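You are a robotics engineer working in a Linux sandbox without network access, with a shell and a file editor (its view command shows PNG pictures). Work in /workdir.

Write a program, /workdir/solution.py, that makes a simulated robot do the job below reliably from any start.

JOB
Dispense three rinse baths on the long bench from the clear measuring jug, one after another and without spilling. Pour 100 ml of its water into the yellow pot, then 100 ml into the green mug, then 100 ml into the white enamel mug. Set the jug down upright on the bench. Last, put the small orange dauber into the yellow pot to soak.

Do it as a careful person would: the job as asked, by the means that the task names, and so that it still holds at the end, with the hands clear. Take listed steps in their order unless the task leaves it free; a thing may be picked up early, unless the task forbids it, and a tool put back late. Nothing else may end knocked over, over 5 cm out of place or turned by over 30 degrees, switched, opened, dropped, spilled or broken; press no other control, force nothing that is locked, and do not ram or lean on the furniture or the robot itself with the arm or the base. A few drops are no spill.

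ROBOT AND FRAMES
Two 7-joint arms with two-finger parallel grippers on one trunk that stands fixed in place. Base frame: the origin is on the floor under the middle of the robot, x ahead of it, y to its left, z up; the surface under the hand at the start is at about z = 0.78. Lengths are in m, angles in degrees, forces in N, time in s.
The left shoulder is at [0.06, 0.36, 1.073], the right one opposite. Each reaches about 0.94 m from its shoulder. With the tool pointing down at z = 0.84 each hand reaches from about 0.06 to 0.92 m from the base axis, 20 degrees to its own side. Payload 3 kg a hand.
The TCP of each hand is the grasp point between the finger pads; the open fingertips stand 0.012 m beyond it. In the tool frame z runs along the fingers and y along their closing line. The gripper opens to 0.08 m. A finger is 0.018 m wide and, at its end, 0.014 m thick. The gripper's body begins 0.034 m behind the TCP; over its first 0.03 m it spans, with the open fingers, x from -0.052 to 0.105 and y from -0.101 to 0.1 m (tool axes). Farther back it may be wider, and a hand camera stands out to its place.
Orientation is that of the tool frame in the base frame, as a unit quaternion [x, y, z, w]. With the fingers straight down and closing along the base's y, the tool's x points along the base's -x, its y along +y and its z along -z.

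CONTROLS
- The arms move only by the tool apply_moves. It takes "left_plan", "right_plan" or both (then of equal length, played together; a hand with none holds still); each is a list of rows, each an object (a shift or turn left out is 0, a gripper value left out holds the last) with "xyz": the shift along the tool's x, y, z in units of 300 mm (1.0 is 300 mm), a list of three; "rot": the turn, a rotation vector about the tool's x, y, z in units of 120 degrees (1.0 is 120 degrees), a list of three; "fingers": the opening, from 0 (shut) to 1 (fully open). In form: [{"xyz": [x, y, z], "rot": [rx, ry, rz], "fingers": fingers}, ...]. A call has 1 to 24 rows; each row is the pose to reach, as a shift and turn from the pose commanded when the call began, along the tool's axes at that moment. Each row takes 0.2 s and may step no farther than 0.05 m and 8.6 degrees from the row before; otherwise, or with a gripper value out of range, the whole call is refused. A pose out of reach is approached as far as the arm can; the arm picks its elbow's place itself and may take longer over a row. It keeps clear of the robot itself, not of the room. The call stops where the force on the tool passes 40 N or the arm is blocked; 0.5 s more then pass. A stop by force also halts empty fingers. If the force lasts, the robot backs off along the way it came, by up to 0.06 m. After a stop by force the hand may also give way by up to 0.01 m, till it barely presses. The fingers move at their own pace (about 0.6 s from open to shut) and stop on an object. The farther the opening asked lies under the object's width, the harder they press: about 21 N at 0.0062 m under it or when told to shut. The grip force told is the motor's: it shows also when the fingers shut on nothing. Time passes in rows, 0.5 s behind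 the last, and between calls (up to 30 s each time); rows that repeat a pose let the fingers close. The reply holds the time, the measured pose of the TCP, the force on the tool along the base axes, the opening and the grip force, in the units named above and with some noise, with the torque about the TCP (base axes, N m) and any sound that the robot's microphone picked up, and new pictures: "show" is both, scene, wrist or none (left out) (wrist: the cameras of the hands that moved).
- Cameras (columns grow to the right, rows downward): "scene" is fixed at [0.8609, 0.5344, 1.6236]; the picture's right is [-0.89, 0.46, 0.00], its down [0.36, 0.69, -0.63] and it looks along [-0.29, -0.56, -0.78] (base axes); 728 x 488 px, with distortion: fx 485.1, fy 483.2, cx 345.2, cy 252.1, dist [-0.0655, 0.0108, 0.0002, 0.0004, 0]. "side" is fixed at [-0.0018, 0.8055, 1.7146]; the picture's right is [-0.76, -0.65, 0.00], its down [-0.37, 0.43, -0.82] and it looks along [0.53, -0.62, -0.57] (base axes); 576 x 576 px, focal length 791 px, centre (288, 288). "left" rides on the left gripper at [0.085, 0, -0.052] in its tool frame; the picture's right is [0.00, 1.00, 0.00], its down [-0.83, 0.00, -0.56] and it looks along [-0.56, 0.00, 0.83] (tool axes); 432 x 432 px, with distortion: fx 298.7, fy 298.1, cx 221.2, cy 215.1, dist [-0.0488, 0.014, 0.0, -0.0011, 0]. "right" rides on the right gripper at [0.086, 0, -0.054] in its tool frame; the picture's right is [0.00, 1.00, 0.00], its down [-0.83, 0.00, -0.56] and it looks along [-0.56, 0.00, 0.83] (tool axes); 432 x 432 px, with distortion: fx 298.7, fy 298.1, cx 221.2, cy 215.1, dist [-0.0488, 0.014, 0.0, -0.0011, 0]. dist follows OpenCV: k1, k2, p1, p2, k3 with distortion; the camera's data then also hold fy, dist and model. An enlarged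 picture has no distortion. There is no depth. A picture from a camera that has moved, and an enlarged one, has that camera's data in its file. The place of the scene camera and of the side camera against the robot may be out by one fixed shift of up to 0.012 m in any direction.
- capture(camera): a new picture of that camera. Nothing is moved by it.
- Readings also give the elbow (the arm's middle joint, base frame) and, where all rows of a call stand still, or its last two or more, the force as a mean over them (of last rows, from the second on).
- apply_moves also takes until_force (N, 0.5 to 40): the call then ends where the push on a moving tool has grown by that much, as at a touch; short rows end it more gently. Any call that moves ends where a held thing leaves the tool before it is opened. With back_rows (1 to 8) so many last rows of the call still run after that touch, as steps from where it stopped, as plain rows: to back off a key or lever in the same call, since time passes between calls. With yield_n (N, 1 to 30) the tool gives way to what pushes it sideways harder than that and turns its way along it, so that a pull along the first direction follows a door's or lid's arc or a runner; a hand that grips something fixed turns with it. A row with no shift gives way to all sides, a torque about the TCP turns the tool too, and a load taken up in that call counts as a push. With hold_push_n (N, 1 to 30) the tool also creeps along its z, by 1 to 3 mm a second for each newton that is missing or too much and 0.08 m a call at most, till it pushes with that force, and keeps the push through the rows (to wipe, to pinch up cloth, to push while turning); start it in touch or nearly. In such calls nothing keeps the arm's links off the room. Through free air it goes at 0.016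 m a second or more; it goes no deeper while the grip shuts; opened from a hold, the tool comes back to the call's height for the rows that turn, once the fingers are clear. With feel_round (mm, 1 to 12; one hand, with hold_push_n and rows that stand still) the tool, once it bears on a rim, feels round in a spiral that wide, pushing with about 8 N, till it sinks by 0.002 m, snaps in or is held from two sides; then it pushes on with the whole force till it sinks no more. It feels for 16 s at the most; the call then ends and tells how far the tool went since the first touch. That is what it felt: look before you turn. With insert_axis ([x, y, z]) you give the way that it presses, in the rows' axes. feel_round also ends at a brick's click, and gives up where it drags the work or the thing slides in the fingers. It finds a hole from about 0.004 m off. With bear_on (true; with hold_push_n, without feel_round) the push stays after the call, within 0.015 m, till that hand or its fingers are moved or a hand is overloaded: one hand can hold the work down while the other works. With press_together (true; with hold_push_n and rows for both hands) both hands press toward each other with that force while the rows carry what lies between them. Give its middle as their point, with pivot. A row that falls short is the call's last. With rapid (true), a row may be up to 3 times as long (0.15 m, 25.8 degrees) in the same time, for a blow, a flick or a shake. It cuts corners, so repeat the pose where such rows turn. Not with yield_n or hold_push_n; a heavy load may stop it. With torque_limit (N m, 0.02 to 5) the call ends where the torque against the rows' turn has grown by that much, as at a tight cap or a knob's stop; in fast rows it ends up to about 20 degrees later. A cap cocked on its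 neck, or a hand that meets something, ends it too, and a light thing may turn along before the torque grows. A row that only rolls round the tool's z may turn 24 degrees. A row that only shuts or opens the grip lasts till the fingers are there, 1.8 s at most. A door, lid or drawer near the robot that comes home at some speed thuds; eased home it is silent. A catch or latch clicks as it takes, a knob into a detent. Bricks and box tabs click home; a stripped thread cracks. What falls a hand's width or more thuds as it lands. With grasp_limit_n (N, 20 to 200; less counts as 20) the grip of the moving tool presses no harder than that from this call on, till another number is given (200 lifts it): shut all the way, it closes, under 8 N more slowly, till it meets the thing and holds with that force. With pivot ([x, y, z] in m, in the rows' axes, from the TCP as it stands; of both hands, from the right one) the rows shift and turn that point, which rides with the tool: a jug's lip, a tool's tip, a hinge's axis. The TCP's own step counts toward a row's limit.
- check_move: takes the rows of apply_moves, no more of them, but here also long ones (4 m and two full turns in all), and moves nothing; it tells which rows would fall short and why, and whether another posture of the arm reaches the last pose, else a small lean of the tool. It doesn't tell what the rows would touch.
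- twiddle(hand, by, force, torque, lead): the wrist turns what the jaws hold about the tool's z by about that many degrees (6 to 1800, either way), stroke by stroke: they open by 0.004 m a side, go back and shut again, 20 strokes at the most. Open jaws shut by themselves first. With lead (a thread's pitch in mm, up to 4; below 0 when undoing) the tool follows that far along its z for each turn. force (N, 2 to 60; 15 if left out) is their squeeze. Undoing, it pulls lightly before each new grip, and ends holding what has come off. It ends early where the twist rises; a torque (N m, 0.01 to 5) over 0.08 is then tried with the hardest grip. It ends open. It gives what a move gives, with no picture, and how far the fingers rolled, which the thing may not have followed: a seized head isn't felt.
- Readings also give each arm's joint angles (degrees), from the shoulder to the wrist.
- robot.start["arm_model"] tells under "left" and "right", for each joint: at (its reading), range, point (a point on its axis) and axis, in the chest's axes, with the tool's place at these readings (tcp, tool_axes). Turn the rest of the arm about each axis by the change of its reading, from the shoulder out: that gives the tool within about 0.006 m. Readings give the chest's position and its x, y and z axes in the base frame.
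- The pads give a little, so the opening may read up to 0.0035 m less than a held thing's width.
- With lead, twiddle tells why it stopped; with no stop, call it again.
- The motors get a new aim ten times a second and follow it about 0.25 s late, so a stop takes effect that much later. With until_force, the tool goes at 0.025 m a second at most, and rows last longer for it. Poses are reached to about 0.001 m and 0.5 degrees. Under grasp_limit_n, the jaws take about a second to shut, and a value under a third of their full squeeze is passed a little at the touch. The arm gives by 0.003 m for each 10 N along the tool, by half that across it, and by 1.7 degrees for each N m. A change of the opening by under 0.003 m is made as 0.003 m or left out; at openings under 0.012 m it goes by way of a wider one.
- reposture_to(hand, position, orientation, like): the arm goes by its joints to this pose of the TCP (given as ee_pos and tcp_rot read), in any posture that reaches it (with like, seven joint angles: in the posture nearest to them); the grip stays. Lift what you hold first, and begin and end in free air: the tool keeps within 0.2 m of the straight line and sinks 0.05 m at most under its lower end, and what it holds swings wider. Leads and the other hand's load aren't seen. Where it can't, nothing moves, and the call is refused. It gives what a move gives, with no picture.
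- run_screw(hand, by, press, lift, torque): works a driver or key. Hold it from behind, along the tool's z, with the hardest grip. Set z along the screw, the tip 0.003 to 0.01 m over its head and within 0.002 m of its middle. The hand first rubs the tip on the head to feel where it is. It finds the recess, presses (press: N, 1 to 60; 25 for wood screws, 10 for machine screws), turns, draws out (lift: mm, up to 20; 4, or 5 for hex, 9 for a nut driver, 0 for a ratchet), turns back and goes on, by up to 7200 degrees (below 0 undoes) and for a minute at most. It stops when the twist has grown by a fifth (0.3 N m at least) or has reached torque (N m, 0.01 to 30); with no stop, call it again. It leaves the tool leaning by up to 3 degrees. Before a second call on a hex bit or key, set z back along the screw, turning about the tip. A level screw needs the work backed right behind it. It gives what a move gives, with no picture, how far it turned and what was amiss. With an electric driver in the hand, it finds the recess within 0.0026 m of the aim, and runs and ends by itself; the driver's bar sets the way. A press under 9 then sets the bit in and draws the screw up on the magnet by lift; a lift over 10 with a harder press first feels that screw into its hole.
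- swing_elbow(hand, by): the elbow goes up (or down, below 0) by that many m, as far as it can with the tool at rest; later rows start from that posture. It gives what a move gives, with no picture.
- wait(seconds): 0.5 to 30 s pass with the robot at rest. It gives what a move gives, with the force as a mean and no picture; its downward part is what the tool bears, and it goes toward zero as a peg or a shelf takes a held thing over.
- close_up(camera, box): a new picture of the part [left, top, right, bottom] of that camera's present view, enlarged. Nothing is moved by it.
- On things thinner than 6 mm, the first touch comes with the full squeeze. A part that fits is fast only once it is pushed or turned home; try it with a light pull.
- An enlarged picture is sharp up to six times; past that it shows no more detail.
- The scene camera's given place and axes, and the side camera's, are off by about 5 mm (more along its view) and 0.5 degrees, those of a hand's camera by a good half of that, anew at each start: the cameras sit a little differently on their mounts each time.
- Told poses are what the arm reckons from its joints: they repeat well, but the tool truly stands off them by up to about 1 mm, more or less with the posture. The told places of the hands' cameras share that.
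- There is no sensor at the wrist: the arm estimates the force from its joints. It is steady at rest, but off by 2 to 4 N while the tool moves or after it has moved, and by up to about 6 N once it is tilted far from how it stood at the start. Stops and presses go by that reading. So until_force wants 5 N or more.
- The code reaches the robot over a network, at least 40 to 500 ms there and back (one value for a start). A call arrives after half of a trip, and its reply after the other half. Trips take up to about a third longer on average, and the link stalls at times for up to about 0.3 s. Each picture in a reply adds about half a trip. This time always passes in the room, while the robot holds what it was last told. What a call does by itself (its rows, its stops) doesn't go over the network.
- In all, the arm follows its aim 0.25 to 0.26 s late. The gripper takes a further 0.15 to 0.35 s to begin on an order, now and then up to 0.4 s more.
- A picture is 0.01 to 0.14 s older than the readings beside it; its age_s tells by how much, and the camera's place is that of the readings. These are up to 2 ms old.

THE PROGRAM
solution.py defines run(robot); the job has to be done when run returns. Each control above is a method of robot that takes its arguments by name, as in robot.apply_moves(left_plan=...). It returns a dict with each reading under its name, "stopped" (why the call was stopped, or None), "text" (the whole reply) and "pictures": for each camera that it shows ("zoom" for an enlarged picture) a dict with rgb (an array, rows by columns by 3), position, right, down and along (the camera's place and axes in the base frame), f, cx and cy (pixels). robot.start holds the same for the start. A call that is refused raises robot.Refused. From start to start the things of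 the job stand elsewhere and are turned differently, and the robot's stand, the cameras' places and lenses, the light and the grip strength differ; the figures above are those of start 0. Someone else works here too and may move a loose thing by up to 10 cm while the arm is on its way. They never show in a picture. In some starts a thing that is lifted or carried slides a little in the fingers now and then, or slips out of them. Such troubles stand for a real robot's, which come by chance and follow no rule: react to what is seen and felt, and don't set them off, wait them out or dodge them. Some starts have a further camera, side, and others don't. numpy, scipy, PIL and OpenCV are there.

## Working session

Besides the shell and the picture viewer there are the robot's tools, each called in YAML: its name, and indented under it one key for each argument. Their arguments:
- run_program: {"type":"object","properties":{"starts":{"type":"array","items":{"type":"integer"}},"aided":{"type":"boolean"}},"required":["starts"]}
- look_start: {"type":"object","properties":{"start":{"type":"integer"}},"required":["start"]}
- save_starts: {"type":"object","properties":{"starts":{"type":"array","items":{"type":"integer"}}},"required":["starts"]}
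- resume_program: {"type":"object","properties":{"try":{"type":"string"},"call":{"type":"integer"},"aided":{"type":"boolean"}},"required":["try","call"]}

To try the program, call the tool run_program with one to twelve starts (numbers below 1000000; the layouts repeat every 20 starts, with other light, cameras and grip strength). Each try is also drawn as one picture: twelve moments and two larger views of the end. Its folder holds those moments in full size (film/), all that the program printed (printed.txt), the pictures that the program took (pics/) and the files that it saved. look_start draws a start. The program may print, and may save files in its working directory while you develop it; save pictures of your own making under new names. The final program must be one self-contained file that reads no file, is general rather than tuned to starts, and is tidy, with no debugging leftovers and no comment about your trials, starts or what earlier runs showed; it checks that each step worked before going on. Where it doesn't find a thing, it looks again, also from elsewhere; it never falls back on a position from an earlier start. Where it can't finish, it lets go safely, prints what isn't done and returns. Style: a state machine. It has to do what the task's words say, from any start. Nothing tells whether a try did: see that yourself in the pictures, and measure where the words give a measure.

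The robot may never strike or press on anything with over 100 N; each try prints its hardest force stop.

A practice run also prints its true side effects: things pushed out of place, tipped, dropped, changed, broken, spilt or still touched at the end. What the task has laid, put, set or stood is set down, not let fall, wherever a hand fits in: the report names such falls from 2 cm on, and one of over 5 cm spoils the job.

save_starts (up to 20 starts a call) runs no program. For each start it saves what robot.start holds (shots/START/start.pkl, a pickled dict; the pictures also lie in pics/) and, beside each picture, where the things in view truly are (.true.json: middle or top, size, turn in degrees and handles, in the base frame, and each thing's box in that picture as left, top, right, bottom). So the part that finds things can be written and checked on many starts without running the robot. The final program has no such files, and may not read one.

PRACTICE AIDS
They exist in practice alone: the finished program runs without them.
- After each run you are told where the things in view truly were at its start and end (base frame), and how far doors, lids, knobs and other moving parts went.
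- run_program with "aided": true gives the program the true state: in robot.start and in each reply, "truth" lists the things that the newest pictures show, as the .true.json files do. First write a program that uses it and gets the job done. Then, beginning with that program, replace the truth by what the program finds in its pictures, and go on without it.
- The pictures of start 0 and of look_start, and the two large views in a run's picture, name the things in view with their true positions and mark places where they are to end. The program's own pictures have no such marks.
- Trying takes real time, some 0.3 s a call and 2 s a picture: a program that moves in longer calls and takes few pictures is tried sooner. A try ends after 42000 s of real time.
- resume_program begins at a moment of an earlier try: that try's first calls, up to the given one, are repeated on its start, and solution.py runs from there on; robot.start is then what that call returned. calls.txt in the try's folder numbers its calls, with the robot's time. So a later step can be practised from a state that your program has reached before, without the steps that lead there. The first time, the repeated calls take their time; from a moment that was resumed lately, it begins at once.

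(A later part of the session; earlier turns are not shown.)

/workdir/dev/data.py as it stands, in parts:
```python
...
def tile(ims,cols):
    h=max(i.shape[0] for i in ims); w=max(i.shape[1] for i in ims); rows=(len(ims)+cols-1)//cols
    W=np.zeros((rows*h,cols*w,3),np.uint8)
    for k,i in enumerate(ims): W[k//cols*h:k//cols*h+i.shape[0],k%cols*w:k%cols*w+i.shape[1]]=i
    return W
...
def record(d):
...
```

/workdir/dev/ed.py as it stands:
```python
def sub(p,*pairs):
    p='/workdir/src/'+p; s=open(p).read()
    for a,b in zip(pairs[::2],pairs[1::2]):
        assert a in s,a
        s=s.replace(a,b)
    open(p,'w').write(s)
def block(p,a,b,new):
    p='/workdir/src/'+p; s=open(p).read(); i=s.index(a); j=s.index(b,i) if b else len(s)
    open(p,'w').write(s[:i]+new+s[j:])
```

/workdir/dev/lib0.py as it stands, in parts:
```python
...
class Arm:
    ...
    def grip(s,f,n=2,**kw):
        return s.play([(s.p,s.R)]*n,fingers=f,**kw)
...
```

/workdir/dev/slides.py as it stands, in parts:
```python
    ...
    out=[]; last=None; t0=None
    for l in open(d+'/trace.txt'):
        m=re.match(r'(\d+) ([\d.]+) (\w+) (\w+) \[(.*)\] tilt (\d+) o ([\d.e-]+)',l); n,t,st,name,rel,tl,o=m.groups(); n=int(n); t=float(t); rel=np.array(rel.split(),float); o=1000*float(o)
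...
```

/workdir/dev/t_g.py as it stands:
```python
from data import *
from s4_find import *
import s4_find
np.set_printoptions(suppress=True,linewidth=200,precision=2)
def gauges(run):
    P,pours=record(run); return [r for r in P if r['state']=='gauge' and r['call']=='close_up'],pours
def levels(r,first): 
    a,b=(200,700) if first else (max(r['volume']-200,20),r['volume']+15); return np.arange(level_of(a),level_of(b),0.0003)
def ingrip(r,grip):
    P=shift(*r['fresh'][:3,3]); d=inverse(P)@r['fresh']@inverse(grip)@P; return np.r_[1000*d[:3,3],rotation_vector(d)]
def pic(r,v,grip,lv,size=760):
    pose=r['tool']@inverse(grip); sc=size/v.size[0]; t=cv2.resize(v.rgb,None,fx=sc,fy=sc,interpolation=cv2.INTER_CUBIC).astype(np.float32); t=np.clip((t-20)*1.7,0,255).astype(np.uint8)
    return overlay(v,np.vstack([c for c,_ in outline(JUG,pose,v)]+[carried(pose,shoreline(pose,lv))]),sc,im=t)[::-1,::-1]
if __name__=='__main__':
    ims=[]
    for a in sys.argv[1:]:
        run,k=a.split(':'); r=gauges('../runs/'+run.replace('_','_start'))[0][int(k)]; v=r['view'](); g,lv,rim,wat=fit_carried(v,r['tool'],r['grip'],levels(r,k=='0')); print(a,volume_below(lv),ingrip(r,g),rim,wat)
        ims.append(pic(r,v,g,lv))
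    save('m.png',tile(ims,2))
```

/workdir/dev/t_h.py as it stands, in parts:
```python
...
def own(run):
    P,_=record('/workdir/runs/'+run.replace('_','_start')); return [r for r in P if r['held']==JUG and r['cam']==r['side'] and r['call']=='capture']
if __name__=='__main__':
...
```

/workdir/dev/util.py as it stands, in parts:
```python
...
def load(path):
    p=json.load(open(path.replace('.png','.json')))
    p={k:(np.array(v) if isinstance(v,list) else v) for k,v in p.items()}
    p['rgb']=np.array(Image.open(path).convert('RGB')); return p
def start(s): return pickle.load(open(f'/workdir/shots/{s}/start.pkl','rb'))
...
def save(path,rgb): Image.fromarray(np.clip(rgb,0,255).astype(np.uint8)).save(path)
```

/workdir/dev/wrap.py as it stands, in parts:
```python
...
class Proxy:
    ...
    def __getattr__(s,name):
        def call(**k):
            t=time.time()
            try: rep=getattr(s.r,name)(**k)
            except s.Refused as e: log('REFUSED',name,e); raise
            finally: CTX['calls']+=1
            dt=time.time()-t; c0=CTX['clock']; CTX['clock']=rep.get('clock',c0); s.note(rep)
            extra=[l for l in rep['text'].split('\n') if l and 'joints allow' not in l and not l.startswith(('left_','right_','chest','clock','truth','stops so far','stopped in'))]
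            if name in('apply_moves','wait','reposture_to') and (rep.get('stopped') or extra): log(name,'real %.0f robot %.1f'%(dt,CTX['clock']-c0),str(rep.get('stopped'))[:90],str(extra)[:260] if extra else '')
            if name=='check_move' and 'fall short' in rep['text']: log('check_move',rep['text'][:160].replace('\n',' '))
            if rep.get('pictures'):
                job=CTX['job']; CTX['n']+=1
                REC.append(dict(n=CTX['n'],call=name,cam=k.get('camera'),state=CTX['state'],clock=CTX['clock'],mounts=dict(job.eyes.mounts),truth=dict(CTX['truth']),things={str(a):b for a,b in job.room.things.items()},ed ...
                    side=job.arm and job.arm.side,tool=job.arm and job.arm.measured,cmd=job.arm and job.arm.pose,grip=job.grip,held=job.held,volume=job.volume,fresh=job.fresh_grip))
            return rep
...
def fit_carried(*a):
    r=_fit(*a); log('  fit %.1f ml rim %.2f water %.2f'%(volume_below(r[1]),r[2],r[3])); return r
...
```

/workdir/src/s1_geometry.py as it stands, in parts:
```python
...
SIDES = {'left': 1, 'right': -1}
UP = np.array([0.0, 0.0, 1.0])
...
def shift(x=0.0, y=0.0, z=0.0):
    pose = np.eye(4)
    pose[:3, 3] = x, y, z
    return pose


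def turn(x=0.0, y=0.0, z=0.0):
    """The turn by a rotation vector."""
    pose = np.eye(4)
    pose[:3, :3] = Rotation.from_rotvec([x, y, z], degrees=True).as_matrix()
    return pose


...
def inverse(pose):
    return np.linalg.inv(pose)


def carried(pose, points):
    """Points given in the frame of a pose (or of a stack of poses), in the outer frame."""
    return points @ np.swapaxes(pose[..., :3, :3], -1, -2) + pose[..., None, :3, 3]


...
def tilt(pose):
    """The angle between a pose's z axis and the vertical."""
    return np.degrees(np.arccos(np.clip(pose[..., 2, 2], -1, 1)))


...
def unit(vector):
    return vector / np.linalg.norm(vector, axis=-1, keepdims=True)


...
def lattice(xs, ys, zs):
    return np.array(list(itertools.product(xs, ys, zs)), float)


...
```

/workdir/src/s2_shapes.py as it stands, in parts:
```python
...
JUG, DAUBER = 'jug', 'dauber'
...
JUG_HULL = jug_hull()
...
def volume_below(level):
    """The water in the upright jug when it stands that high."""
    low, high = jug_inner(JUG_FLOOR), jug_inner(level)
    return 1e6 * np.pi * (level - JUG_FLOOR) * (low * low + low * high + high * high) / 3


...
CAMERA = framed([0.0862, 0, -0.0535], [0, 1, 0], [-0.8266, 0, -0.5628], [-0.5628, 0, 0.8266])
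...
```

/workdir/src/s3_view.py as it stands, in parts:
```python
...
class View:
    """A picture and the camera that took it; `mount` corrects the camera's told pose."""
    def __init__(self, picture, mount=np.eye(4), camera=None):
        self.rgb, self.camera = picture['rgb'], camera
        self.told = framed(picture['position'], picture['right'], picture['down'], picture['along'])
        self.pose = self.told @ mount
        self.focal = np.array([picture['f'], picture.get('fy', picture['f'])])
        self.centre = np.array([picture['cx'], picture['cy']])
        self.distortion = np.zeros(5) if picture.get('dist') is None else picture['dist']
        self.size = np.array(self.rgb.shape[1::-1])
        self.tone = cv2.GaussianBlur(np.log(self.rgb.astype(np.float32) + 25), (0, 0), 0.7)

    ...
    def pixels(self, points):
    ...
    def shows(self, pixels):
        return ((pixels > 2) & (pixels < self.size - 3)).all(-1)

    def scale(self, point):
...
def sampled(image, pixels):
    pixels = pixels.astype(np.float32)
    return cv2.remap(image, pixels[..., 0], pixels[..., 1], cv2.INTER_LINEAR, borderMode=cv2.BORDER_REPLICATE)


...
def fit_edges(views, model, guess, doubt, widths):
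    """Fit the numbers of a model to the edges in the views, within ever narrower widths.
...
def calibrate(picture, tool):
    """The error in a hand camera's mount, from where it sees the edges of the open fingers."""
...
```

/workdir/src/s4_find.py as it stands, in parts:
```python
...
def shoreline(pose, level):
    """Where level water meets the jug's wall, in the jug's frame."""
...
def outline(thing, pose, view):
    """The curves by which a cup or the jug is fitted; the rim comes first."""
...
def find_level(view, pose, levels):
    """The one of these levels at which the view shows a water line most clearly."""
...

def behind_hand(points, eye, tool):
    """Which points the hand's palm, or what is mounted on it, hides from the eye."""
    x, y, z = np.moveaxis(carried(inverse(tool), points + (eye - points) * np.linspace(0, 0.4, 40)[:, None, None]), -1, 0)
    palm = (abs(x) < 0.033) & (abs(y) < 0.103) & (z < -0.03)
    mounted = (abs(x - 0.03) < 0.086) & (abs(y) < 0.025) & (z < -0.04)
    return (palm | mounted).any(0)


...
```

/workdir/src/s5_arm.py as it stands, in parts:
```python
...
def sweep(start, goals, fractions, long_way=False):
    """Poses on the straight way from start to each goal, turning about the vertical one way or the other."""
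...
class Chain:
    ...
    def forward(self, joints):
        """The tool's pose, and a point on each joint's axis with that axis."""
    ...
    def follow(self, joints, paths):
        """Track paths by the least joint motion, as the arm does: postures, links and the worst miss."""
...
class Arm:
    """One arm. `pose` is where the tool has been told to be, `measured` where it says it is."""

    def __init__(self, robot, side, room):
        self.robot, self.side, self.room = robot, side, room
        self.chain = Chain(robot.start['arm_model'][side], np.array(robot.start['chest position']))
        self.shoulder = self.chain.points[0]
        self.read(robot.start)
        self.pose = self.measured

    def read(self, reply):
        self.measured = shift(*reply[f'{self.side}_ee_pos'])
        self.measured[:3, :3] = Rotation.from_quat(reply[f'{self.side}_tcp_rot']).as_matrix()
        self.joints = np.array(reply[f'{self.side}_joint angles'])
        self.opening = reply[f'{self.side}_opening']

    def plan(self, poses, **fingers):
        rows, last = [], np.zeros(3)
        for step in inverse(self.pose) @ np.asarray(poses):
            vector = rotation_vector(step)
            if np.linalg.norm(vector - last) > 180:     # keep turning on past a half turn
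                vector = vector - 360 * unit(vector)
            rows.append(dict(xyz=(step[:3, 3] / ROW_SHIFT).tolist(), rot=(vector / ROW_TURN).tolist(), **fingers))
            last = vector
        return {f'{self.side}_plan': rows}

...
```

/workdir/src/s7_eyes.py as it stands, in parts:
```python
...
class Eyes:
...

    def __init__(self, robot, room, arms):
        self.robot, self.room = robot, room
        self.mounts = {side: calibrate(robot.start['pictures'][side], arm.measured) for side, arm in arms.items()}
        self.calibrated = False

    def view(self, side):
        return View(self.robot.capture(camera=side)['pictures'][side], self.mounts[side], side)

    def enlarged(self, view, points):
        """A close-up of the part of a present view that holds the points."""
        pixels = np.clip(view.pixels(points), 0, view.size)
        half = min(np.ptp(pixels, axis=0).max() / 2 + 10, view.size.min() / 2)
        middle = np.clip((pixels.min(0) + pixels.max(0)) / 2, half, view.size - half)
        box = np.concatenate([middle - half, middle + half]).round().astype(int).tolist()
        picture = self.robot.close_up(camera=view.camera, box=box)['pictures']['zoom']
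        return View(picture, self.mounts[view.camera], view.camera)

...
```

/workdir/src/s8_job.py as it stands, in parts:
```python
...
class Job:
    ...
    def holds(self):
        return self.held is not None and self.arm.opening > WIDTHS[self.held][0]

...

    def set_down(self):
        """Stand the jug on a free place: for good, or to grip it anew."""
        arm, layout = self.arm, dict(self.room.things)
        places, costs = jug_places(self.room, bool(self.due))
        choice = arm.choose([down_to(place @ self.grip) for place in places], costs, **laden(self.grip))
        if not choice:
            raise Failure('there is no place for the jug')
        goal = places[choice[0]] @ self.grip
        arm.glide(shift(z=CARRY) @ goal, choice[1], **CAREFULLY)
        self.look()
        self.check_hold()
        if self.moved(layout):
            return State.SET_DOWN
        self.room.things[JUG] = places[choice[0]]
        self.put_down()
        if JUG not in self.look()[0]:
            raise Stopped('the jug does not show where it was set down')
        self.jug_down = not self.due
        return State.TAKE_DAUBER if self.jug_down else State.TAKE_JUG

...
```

```bash
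cd /workdir/dev; python3 - <<'EOF'
from ed import *
block('s4_find.py','def fit_carried','# ---------------------------------------------------------------- finding','''class Carried:
    """The jug in the fingers of one hand, as the other hand sees it.

    The numbers of its model: how far it has slid, spun, been pried and twisted in the fingers; how far aside and
    away it seems to be; its level; and how the camera is rolled, which the level water tells.
    """

    def __init__(self, view, tool, fresh_grip):
        self.view, self.tool, self.fresh_grip = view, tool, fresh_grip
        self.sight = unit(tool[:3, 3] - 0.05 * UP - view.eye)
        self.shown = [~behind_hand(points, view.eye, tool) for points, _ in outline(JUG, tool @ inverse(fresh_grip), view)]
        self.fits = self.ranked([fit_edges([view], self.curves, [slide, 0, 0, 0, 0, 0], [0.003, 6, 1, 1.5, 0.002, 1e-4],
                                           [0.003, 0.003, 0.002, 0.0015, 0.001, 0.0007])
                                 for slide in np.arange(0, 0.04, 0.006)])

    def ranked(self, fits):
        """The fits, the best first. Rim and bottom count most, and the water line if there is one."""
        def merit(numbers, support):
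            return support[:2].sum() + 0.3 * support.sum() + (len(numbers) > 6) * 1.5 * support[-1]
        return sorted([(numbers, support[0]) for numbers, support in fits], key=lambda fit: -merit(*fit))

    def slipped(self, numbers):
        return turn(z=-numbers[1]) @ shift(z=numbers[0]) @ self.fresh_grip @ turn(*numbers[2:4])

    def rolled(self, numbers):
        """The grip, rid of the camera's roll."""
        roll = numbers[7] * self.sight * [1, 1, 0] if len(numbers) > 6 else np.zeros(3)
        return self.slipped(numbers) @ turn(*-roll @ self.tool[:3, :3])

    def curves(self, numbers, view):
        error = numbers[4] * unit(np.cross(UP, self.sight)) + numbers[5] * self.sight
        pose = shift(*error) @ self.tool @ inverse(self.slipped(numbers))
        curves = [(points[part], ridge) for (points, ridge), part in zip(outline(JUG, pose, view), self.shown) if part.sum() > 4]
        if len(numbers) > 6:
            curves.append((carried(pose, shoreline(self.tool @ inverse(self.rolled(numbers)), numbers[6])), False))
        return curves
''')
EOF
cat > t_g3.py <<'EOF'
from t_g import *
import time,re
def slipped(grip,n): return turn(z=-n[1])@shift(z=n[0])@grip@turn(x=n[2],y=n[3])
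def fit3(view,tool,fresh,levels,rng=0.0003,slides=np.arange(0,0.037,0.006),spins=(0,)):
    s3=unit(tool[:3,3]-0.05*UP-view.eye); sight=unit(s3*[1,1,0]); aside=np.cross(UP,sight)
    shown=[~behind_hand(c,view.eye,tool) for c,_ in outline(JUG,tool@inverse(fresh),view)]
    placed=lambda n: shift(*(n[4]*aside+n[5]*s3))@tool@inverse(slipped(fresh,n))
    def dry(n,_): return [(c[k],r) for (c,r),k in zip(outline(JUG, placed(n), view),shown) if k.sum()>4]
    def wet(n,_): return dry(n, view) + [(carried(placed(n), shoreline(turn(*n[7]*sight)@placed(n), n[6])), False)]
    W=[1,1]+[0.3]*(len(dry(np.zeros(6),view))-2); fits=[]
    for s in slides:
      for sp in spins:
        fits.append(fit_edges([view],dry,[s,sp,0,0,0,0],[0.003,6,1,1.5,0.002,1e-4],[0.003,0.003,0.002,0.0015,0.001,0.0007]))
    fits.sort(key=lambda f:-f[1][0]@W); out=[]
    if levels is None: n,(s,)=fits[0]; return n,s
    for six,_ in fits[:3]:
        out.append(fit_edges([view],wet,[*six,find_level(view,placed(six),levels),0],[0.002,3,1,1,0.002,rng,0.002,1],[0.0015,0.001,0.0007,0.0005,0.0004,0.0004]))
    n,(s,)=max(out,key=lambda f:f[1][0]@(W+[1.5])); T=placed(n); 
    g=inverse(shift(*tool[:3,3])@turn(*n[7]*sight)@shift(*-tool[:3,3])@tool@inverse(slipped(fresh,n)))@tool
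    return n,s,g
def truez(run,clock):
    best=None
    for l in open('/workdir/runs/'+run.replace('_','_start')+'/trace.txt'):
        m=re.match(r'(\d+) ([\d.]+) (\w+) meas \[(.*)\] tilt',l)
        if m and float(m[2])<=clock+0.3: best=float(m[4].split()[2])
    return best-44.4
if __name__=='__main__':
  for run in sys.argv[2:]:
    G=gauges('../runs/'+run.replace('_','_start'))[0]; out=[]; t=time.time()
    if sys.argv[1]=='look':
        for r in record('../runs/'+run.replace('_','_start'))[0]:
            if r['held']==JUG and r['cam']!=r['side'] and r['state'] in('set_down','pour') and tilt(r['tool'])>170:
                v=r['view'](); n,s=fit3(v,r['tool'],r['fresh'],None); z=truez(run,r['clock']); out.append('%s s%.0f%+.0f %.0f/%.0f'%(r['state'][0],z,1000*n[0]-z,100*s[0],100*s[1]))
        print(run,'|'.join(out)); continue
    for k,r in enumerate(G):
        n,s,g=fit3(r['view'](),r['tool'],r['fresh'],levels(r,r['volume']==400),float(sys.argv[1])); z=truez(run,r['clock'])
        out.append('%.0f %+.0f r%.0f p%.1f %.0f'%(volume_below(n[6]),1000*n[0]-z,1000*n[5],ingrip(r,g)[4],100*s[0]))
    print(run,'|'.join(out))
EOF
(python3 t_g3.py 0.003 018_{3,5,6,17} 019_{3,5,6,15,17,42,44,49,50,52,58} > /tmp/a.txt & python3 t_g3.py look 019_{3,5,6,17,42,44,49,50,52,58} > /tmp/b.txt; wait); cat /tmp/a.txt /tmp/b.txt
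```

```text
018_3 444 +1 r-1 p0.5 85|445 +0 r-0 p0.8 92|445 -1 r1 p0.6 91|448 -0 r-0 p0.4 86|446 +1 r-2 p-0.2 87
018_5 425 -1 r1 p0.4 84|425 -1 r1 p0.4 83|424 -1 r2 p0.4 85|425 -1 r2 p0.7 80
018_6 380 -1 r-1 p0.8 81|383 -1 r-0 p0.5 80|383 -1 r0 p0.6 81|381 -1 r0 p1.1 74|383 -2 r1 p1.1 74
018_17 384 -0 r0 p0.7 82|383 -1 r1 p0.9 85|384 +0 r1 p0.6 86|383 +0 r1 p0.7 86|383 +0 r1 p0.7 86
019_3 445 +0 r-1 p0.3 86|362 -0 r-1 p0.4 92|355 -0 r0 p0.3 88|351 -1 r0 p-0.1 86|353 -0 r0 p0.3 86|353 +1 r-1 p-0.1 86|349 +0 r-1 p-0.3 85|256 +1 r-2 p-0.3 86|158 +1 r-1 p-1.4 86
019_5 421 +0 r0 p0.5 84|333 -0 r-0 p0.1 81|329 +0 r0 p0.3 80|322 +0 r1 p0.3 78|228 +2 r-1 p0.4 83|124 +1 r-1 p0.2 75
019_6 361 -1 r0 p0.1 79|367 +2 r-2 p0.3 74|273 +2 r-1 p0.4 71|266 +2 r0 p0.2 70|164 +2 r0 p0.2 70|63 +2 r-0 p0.5 70
019_15 430 -1 r2 p0.3 84|361 -2 r3 p-1.4 82|360 -1 r1 p-0.1 83|327 -1 r2 p0.3 76|223 -0 r2 p0.1 85|222 +0 r1 p1.0 86|224 +1 r1 p0.6 83|223 +0 r2 p2.0 79|223 +0 r2 p2.1 86|223 +0 r1 p1.8 86|112 -0 r1 p1.9 86
019_17 384 -0 r-0 p0.6 84|384 -3 r2 p0.8 90|304 -3 r2 p0.5 86|293 -1 r0 p0.9 88|288 -2 r0 p0.4 84|187 -2 r0 p0.4 80|86 -2 r0 p0.3 84
019_42 394 +2 r-4 p0.6 90|305 +1 r-4 p0.5 82|295 +2 r-4 p0.5 80|192 +2 r-4 p0.4 65|91 +2 r-4 p0.5 67
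019_44 400 -0 r1 p0.5 50|395 -1 r-0 p0.3 79|307 +0 r0 p0.3 49|305 -1 r-1 p0.2 72|303 -0 r-0 p0.3 47|302 -0 r-1 p0.1 82|202 -1 r0 p0.2 48|200 -0 r-1 p0.3 77|101 -0 r1 p0.2 51|98 -1 r-1 p0.2 77
019_49 425 -0 r2 p0.5 78|338 -0 r1 p0.3 78|329 -0 r1 p0.4 73|232 -1 r1 p0.2 76|128 -0 r1 p0.2 73
019_50 452 +1 r0 p0.6 47|444 +2 r-2 p0.1 83|346 +0 r-1 p1.1 49|347 +2 r-1 p0.2 75|248 +0 r-2 p0.6 47|246 +0 r-0 p0.3 82|154 -0 r-1 p-0.6 56|153 +1 r-1 p-1.2 85
019_52 454 -1 r1 p0.0 83|367 -1 r1 p0.3 80|362 -1 r2 p0.2 78|355 -1 r2 p0.3 82|257 -1 r2 p-0.1 86|153 -1 r2 p0.3 82
019_58 411 +2 r-1 p1.2 66|336 +2 r-2 p0.9 60|337 +2 r-1 p0.5 79|315 +0 r0 p0.4 64|315 +2 r-1 p0.6 61|228 +1 r-0 p-0.7 70|206 +1 r0 p0.1 65|101 +0 r1 p0.1 62|99 -0 r1 p-0.2 80
019_3 p s3+2 77/98|p s8+2 63/95|p s8+1 57/96|s s9-1 76/100|p s0+2 21/97|p s9+2 24/96|p s8+3 55/98|p s10+2 74/84|s s11+1 57/96
019_5 p s1+1 80/92|p s6+1 65/84|p s6+1 80/90|p s7+0 68/98|p s10+1 90/97|s s10+1 58/96
019_6 s s27+1 90/99|p s2+2 26/83|p s2+2 21/96|p s2+3 35/97|p s2+3 66/97|s s3+2 36/96
019_17 s s16+1 76/91|p s4-0 9/78|p s7-0 13/81|p s8-1 8/82|p s10-1 27/99|p s10+0 44/99|s s10-2 27/99
019_42 s s2+6 98/73|p s-1+3 21/76|p s-1+2 33/77|p s-1+4 16/98|p s-1+2 19/96|s s-1+5 1/99
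019_44 s s2-1 24/93|p s1+1 71/97|p s1+1 72/98|p s1+0 39/99|p s2+2 49/99|s s2+1 23/100
019_49 s s2+0 78/100|p s0+0 16/97|p s1+2 11/96|p s0+1 14/86|p s-0+1 58/97|s s-0+1 17/99
019_50 p s3+3 67/96|p s5+4 65/99|p s7+3 33/89|s s12+2 17/98
019_52 s s1+4 86/64|p s-1+1 18/97|p s-2+1 17/96|p s-1+1 19/98|p s-1+3 10/78|p s-1+2 62/95|s s-1+2 50/98
019_58 p s9+4 55/98|p s10+3 57/97|s s13+2 43/94|p s0+2 70/87|p s4+3 76/77|p s9+3 80/96|s s10+3 16/97
```

```bash
cd /workdir; ls runs/019_start15 runs/019_start15/pics | head -14; sed -n 40,44p runs/019_start15/calls.txt | cut -c1-250; cat dev/t_look.py; python3 - <<'EOF'
import pickle,numpy as np,glob
s=pickle.load(open(sorted(glob.glob('/workdir/shots/*/start.pkl'))[0],'rb')); m=s['arm_model']['left']; print(np.round(m['point'],3),m['tcp'])
EOF
```

```text
runs/019_start15:
calls.txt
film
film.png
log.txt
pics
printed.txt
rec.pkl
solution.py
trace.txt

runs/019_start15/pics:
000_left.json
000_left.png
40 84.9 s apply_moves
41 86.1 s wait
42 86.2 s capture
43 86.5 s capture
44 90.8 s apply_moves
from data import *
from s7_eyes import *
NAMES={POT:('yellow pot',0,0),MUG:('mug',0.019,0),ENAMEL:('enamel mug',0.016,0),JUG:('measuring jug',0.0137,180)}
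out=[]
for d in sorted(glob.glob('../runs/01[67]_start*')):
    try: P,_=record(d)
    except AssertionError: continue
    L=[r for r in P if r['call']=='capture' and r['state'] not in('gauge','inspect','survey')][:36]
    for r in L:
        v=r['view'](); T=places(r['truth']); room=Room(r['edge']); room.things=r['things']
        for th in NAMES:
            if th==r['held'] or th not in T or r['truth'][NAMES[th][0]]['tilt']>1 or T[th][2,3]>0.8: continue
            rad,h=(JUG_RIM,JUG_HEIGHT) if th==JUG else th.seam
            share=v.shows(v.pixels(carried(T[th],ring(rad,h,np.arange(0,360,10))))).mean()
            if share<0.2: continue
            x,y,sc=find_rim([v],th,room,T[th],0.012)
            pose,sup=fit_standing([v],th,standing(x,y,heading(T[th])))
            pose2,sup2=fit_standing([v],th,T[th])
            out.append((d[-11:],r['n'],str(th),apart(v.pose,T[th]@shift(z=h)),share,sc[0],sup,1000*apart(pose,T[th]),1000*apart(pose2,T[th]),sup2,1000*np.hypot(x-T[th][0,3],y-T[th][1,3])))
pickle.dump(out,open('look.pkl','wb'))
[[ 0.06   0.36   0.   ]
 [ 0.06   0.36   0.   ]
 [-0.     0.367  0.31 ]
 [ 0.08   0.355  0.326]
 [ 0.466  0.298  0.282]
 [ 0.466  0.298  0.282]
 [ 0.553  0.286  0.175]] [0.5529, 0.2857, 0.075]
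```

```bash
cd /workdir/dev; python3 - <<'EOF'
from ed import *
block('s4_find.py','def behind_hand','# ---------------------------------------------------------------- finding','''def fit_carried(view, tool, fresh_grip, levels=None):
    """How the jug hangs in the other hand's fingers and, if levels to try are given, how much water it holds.

    Gives the grip and the volume, each None where the view does not show it. The numbers fitted are: how far
    the jug has slid, spun, been pried and twisted; how far aside and away it seems to be; its level; and how
    the camera is rolled, which the level water tells.
    """
    sight = unit(tool[:3, 3] - 0.05 * UP - view.eye)

    def grip(numbers):
        return turn(z=-numbers[1]) @ shift(z=numbers[0]) @ fresh_grip @ turn(*numbers[2:4])

    def unrolled(numbers):
        return grip(numbers) @ turn(*-numbers[7] * unit(sight * [1, 1, 0]) @ tool[:3, :3])

    def seeming(numbers):
        return shift(*numbers[4] * unit(np.cross(UP, sight)) + numbers[5] * sight) @ tool @ inverse(grip(numbers))

    def dry(numbers, _):
        return outline(JUG, seeming(numbers), view)

    def wet(numbers, _):
        water = shoreline(tool @ inverse(unrolled(numbers)), numbers[6])
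        return dry(numbers, view) + [(carried(seeming(numbers), water), False)]

    weights = [1, 1] + [0.3] * 6        # rim and bottom count most
    fits = [fit_edges([view], dry, [slide, 0, 0, 0, 0, 0], [0.003, 6, 1, 1.5, 0.002, 1e-4],
                      [0.003, 0.003, 0.002, 0.0015, 0.001, 0.0007]) for slide in np.arange(0, 0.04, 0.006)]
    fits.sort(key=lambda fit: -fit[1][0] @ weights)
    if fits[0][1][0, :2].mean() < 0.45:
        return None, None
    if levels is None:
        return grip(fits[0][0]), None
    fits = [fit_edges([view], wet, [*six, find_level(view, seeming(six), levels), 0],
                      [0.002, 3, 1, 1, 0.002, 0.003, 0.002, 1], [0.0015, 0.001, 0.0007, 0.0005, 0.0004, 0.0004])
            for six, _ in fits[:3]]
    numbers, (support,) = max(fits, key=lambda fit: fit[1][0] @ [*weights, 1.5])
    return (unrolled(numbers), volume_below(numbers[6])) if support[-1] > 0.4 else (grip(numbers), None)


''')
sub('s3_view.py','''        self.tone = cv2.G''','''        self.clear = np.ones(self.rgb.shape[:2], np.float32)
        self.tone = cv2.G''','''        return ((pixels > 2) & (pixels < self.size - 3)).all(-1)
''','''        return ((pixels > 2) & (pixels < self.size - 3)).all(-1) & (sampled(self.clear, np.atleast_3d(pixels.T).T) > 0.5)

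    def blank_out(self, solids):
        """Ignore what lies behind these convex solids, each given by points."""
        for points in solids:
            if ((points - self.eye) @ self.pose[:3, 2]).min() > 0.02:
                cv2.fillConvexPoly(self.clear, cv2.convexHull(self.pixels(points).astype(np.int32)), 0)
''')
sub('s3_view.py','''        return ((pixels > 2) & (pixels < self.size - 3)).all(-1) & (sampled(self.clear, np.atleast_3d(pixels.T).T) > 0.5)
''','''        column, row = np.moveaxis(np.clip(pixels, 0, self.size - 1).astype(int), -1, 0)
        return ((pixels > 2) & (pixels < self.size - 3)).all(-1) & (self.clear[row, column] > 0)
''','np.ones(self.rgb.shape[:2], np.float32)','np.ones(self.rgb.shape[:2], np.uint8)')
sub('s5_arm.py','''    def plan(self, poses''','''    def solids(self):
        """Convex solids, each given by points, that cover the arm as it stands."""
        joints = self.chain.forward(self.joints[None])[1][0]
        knots = [*joints[[0, 3, 5]], *carried(self.measured, lattice([0], [0], [-0.21, -0.14]))]
        ball = 0.06 * unit(lattice(*[[-1, -0.4, 0.4, 1]] * 3))
        hand = [lattice([-0.032, 0.032], [-0.1, 0.1], [-0.09, -0.035]), lattice([-0.053, 0.113], [-0.022, 0.022], [-0.083, -0.042])]
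        hand += [lattice([-0.009, 0.009], sign * (self.opening / 2 + np.array(sides)), depths) for sign in (1, -1)
                 for sides, depths in (([0, 0.014], [-0.008, 0.012]), ([0.008, 0.024], [-0.035, -0.008]))]
        links = [middle + ball for a, b in zip(knots, knots[1:]) for middle in np.linspace(a, b, 10)]
        return links + [carried(self.measured, box) for box in hand]

    def plan(self, poses''')
block('s7_eyes.py','    def __init__(self, robot','    def enlarged','''    def __init__(self, robot, room, arms):
        self.robot, self.room, self.arms = robot, room, arms
        self.mounts = {side: calibrate(robot.start['pictures'][side], arm.measured) for side, arm in arms.items()}
        self.calibrated = False

    def past_arms(self, picture, side):
        view = View(picture, self.mounts[side], side)
        for arm in self.arms.values():
            view.blank_out(arm.solids())
        return view

    def view(self, side):
        return self.past_arms(self.robot.capture(camera=side)['pictures'][side], side)

''')
sub('s7_eyes.py','''        picture = self.robot.close_up(camera=view.camera, box=box)['pictures']['zoom']
        return View(picture, self.mounts[view.camera], view.camera)''','''        return self.past_arms(self.robot.close_up(camera=view.camera, box=box)['pictures']['zoom'], view.camera)''')
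s=open('/workdir/dev/data.py').read()
if 'def masked' not in s: open('/workdir/dev/data.py','a').write('''
def masked(d):
    """records whose view() has the arms blanked; joints from the record or by approximate IK"""
    import s5_arm as A, s8_job as J
    P,pours=record(d); st=pickle.load(open(sorted(glob.glob('/workdir/shots/*/start.pkl'))[0],'rb'))
    class R: start=st
    arms={s:A.Arm(R,s,None) for s in SIDES}
    for r in P:
        v=r['view'](); 
        for side,a in arms.items():
            if 'arms' in r: a.measured,a.joints,a.opening=r['arms'][side]; continue
            goal=v.told@inverse(CAMERA) if side==r['cam'] else r['tool'] if side==r['side'] else None
            if goal is None: continue
            best=None
            for lw in (False,True):
                path=A.sweep(a.measured,goal[None],np.arange(1,13)/12,lw); q,_,miss=a.chain.follow(a.joints,path); q=q[0,-1]; c=miss[0]*100+np.maximum(np.maximum(a.chain.limits[:,0]-q,q-a.chain.limits[:,1]),0).sum()+lw
                if best is None or c<best[0]: best=(c,q)
            a.joints,a.measured=best[1],goal; a.opening=0.004 if side==r['side'] and r['held']==JUG else 0.08 if side!=r['side'] else 0.04
        sol=[p for a in arms.values() for p in a.solids()]
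        if r['held']==JUG and r['state'] not in('gauge','take_jug','fetch_jug'): sol.append(carried(r['tool']@inverse(r['grip']),JUG_HULL[(JUG_HULL[:,2]<0.08)&(JUG_HULL[:,0]>-0.07)]))
        def mk(f=r['view'],sol=sol): v=f(); v.blank_out(sol); return v
        r['view']=mk
    return P,pours
''')
p='/workdir/dev/wrap.py'; s=open(p).read(); s=s.replace("fresh=job.fresh_grip","fresh=job.fresh_grip,arms={k:(a.measured,a.joints,a.opening) for k,a in job.arms.items()}"); open(p,'w').write(s)
EOF
cat > /tmp/m.py <<'EOF'
import sys; sys.path.insert(0,'/workdir/dev')
from data import *
P,_=masked('/workdir/runs/019_start15'); ims=[]
for r in [P[k] for k in (9,10,11,12,13,15,21,39)]:
    v=r['view'](); im=v.rgb.copy(); im[v.clear==0]=(im[v.clear==0]*[1,0.6,0.6]+[0,0,0]).astype(np.uint8); ims.append(cv2.resize(im,(440,440)))
save('/workdir/dev/m.png',tile(ims,4))
EOF
python3 /tmp/m.py
```

```text
(no output)
```

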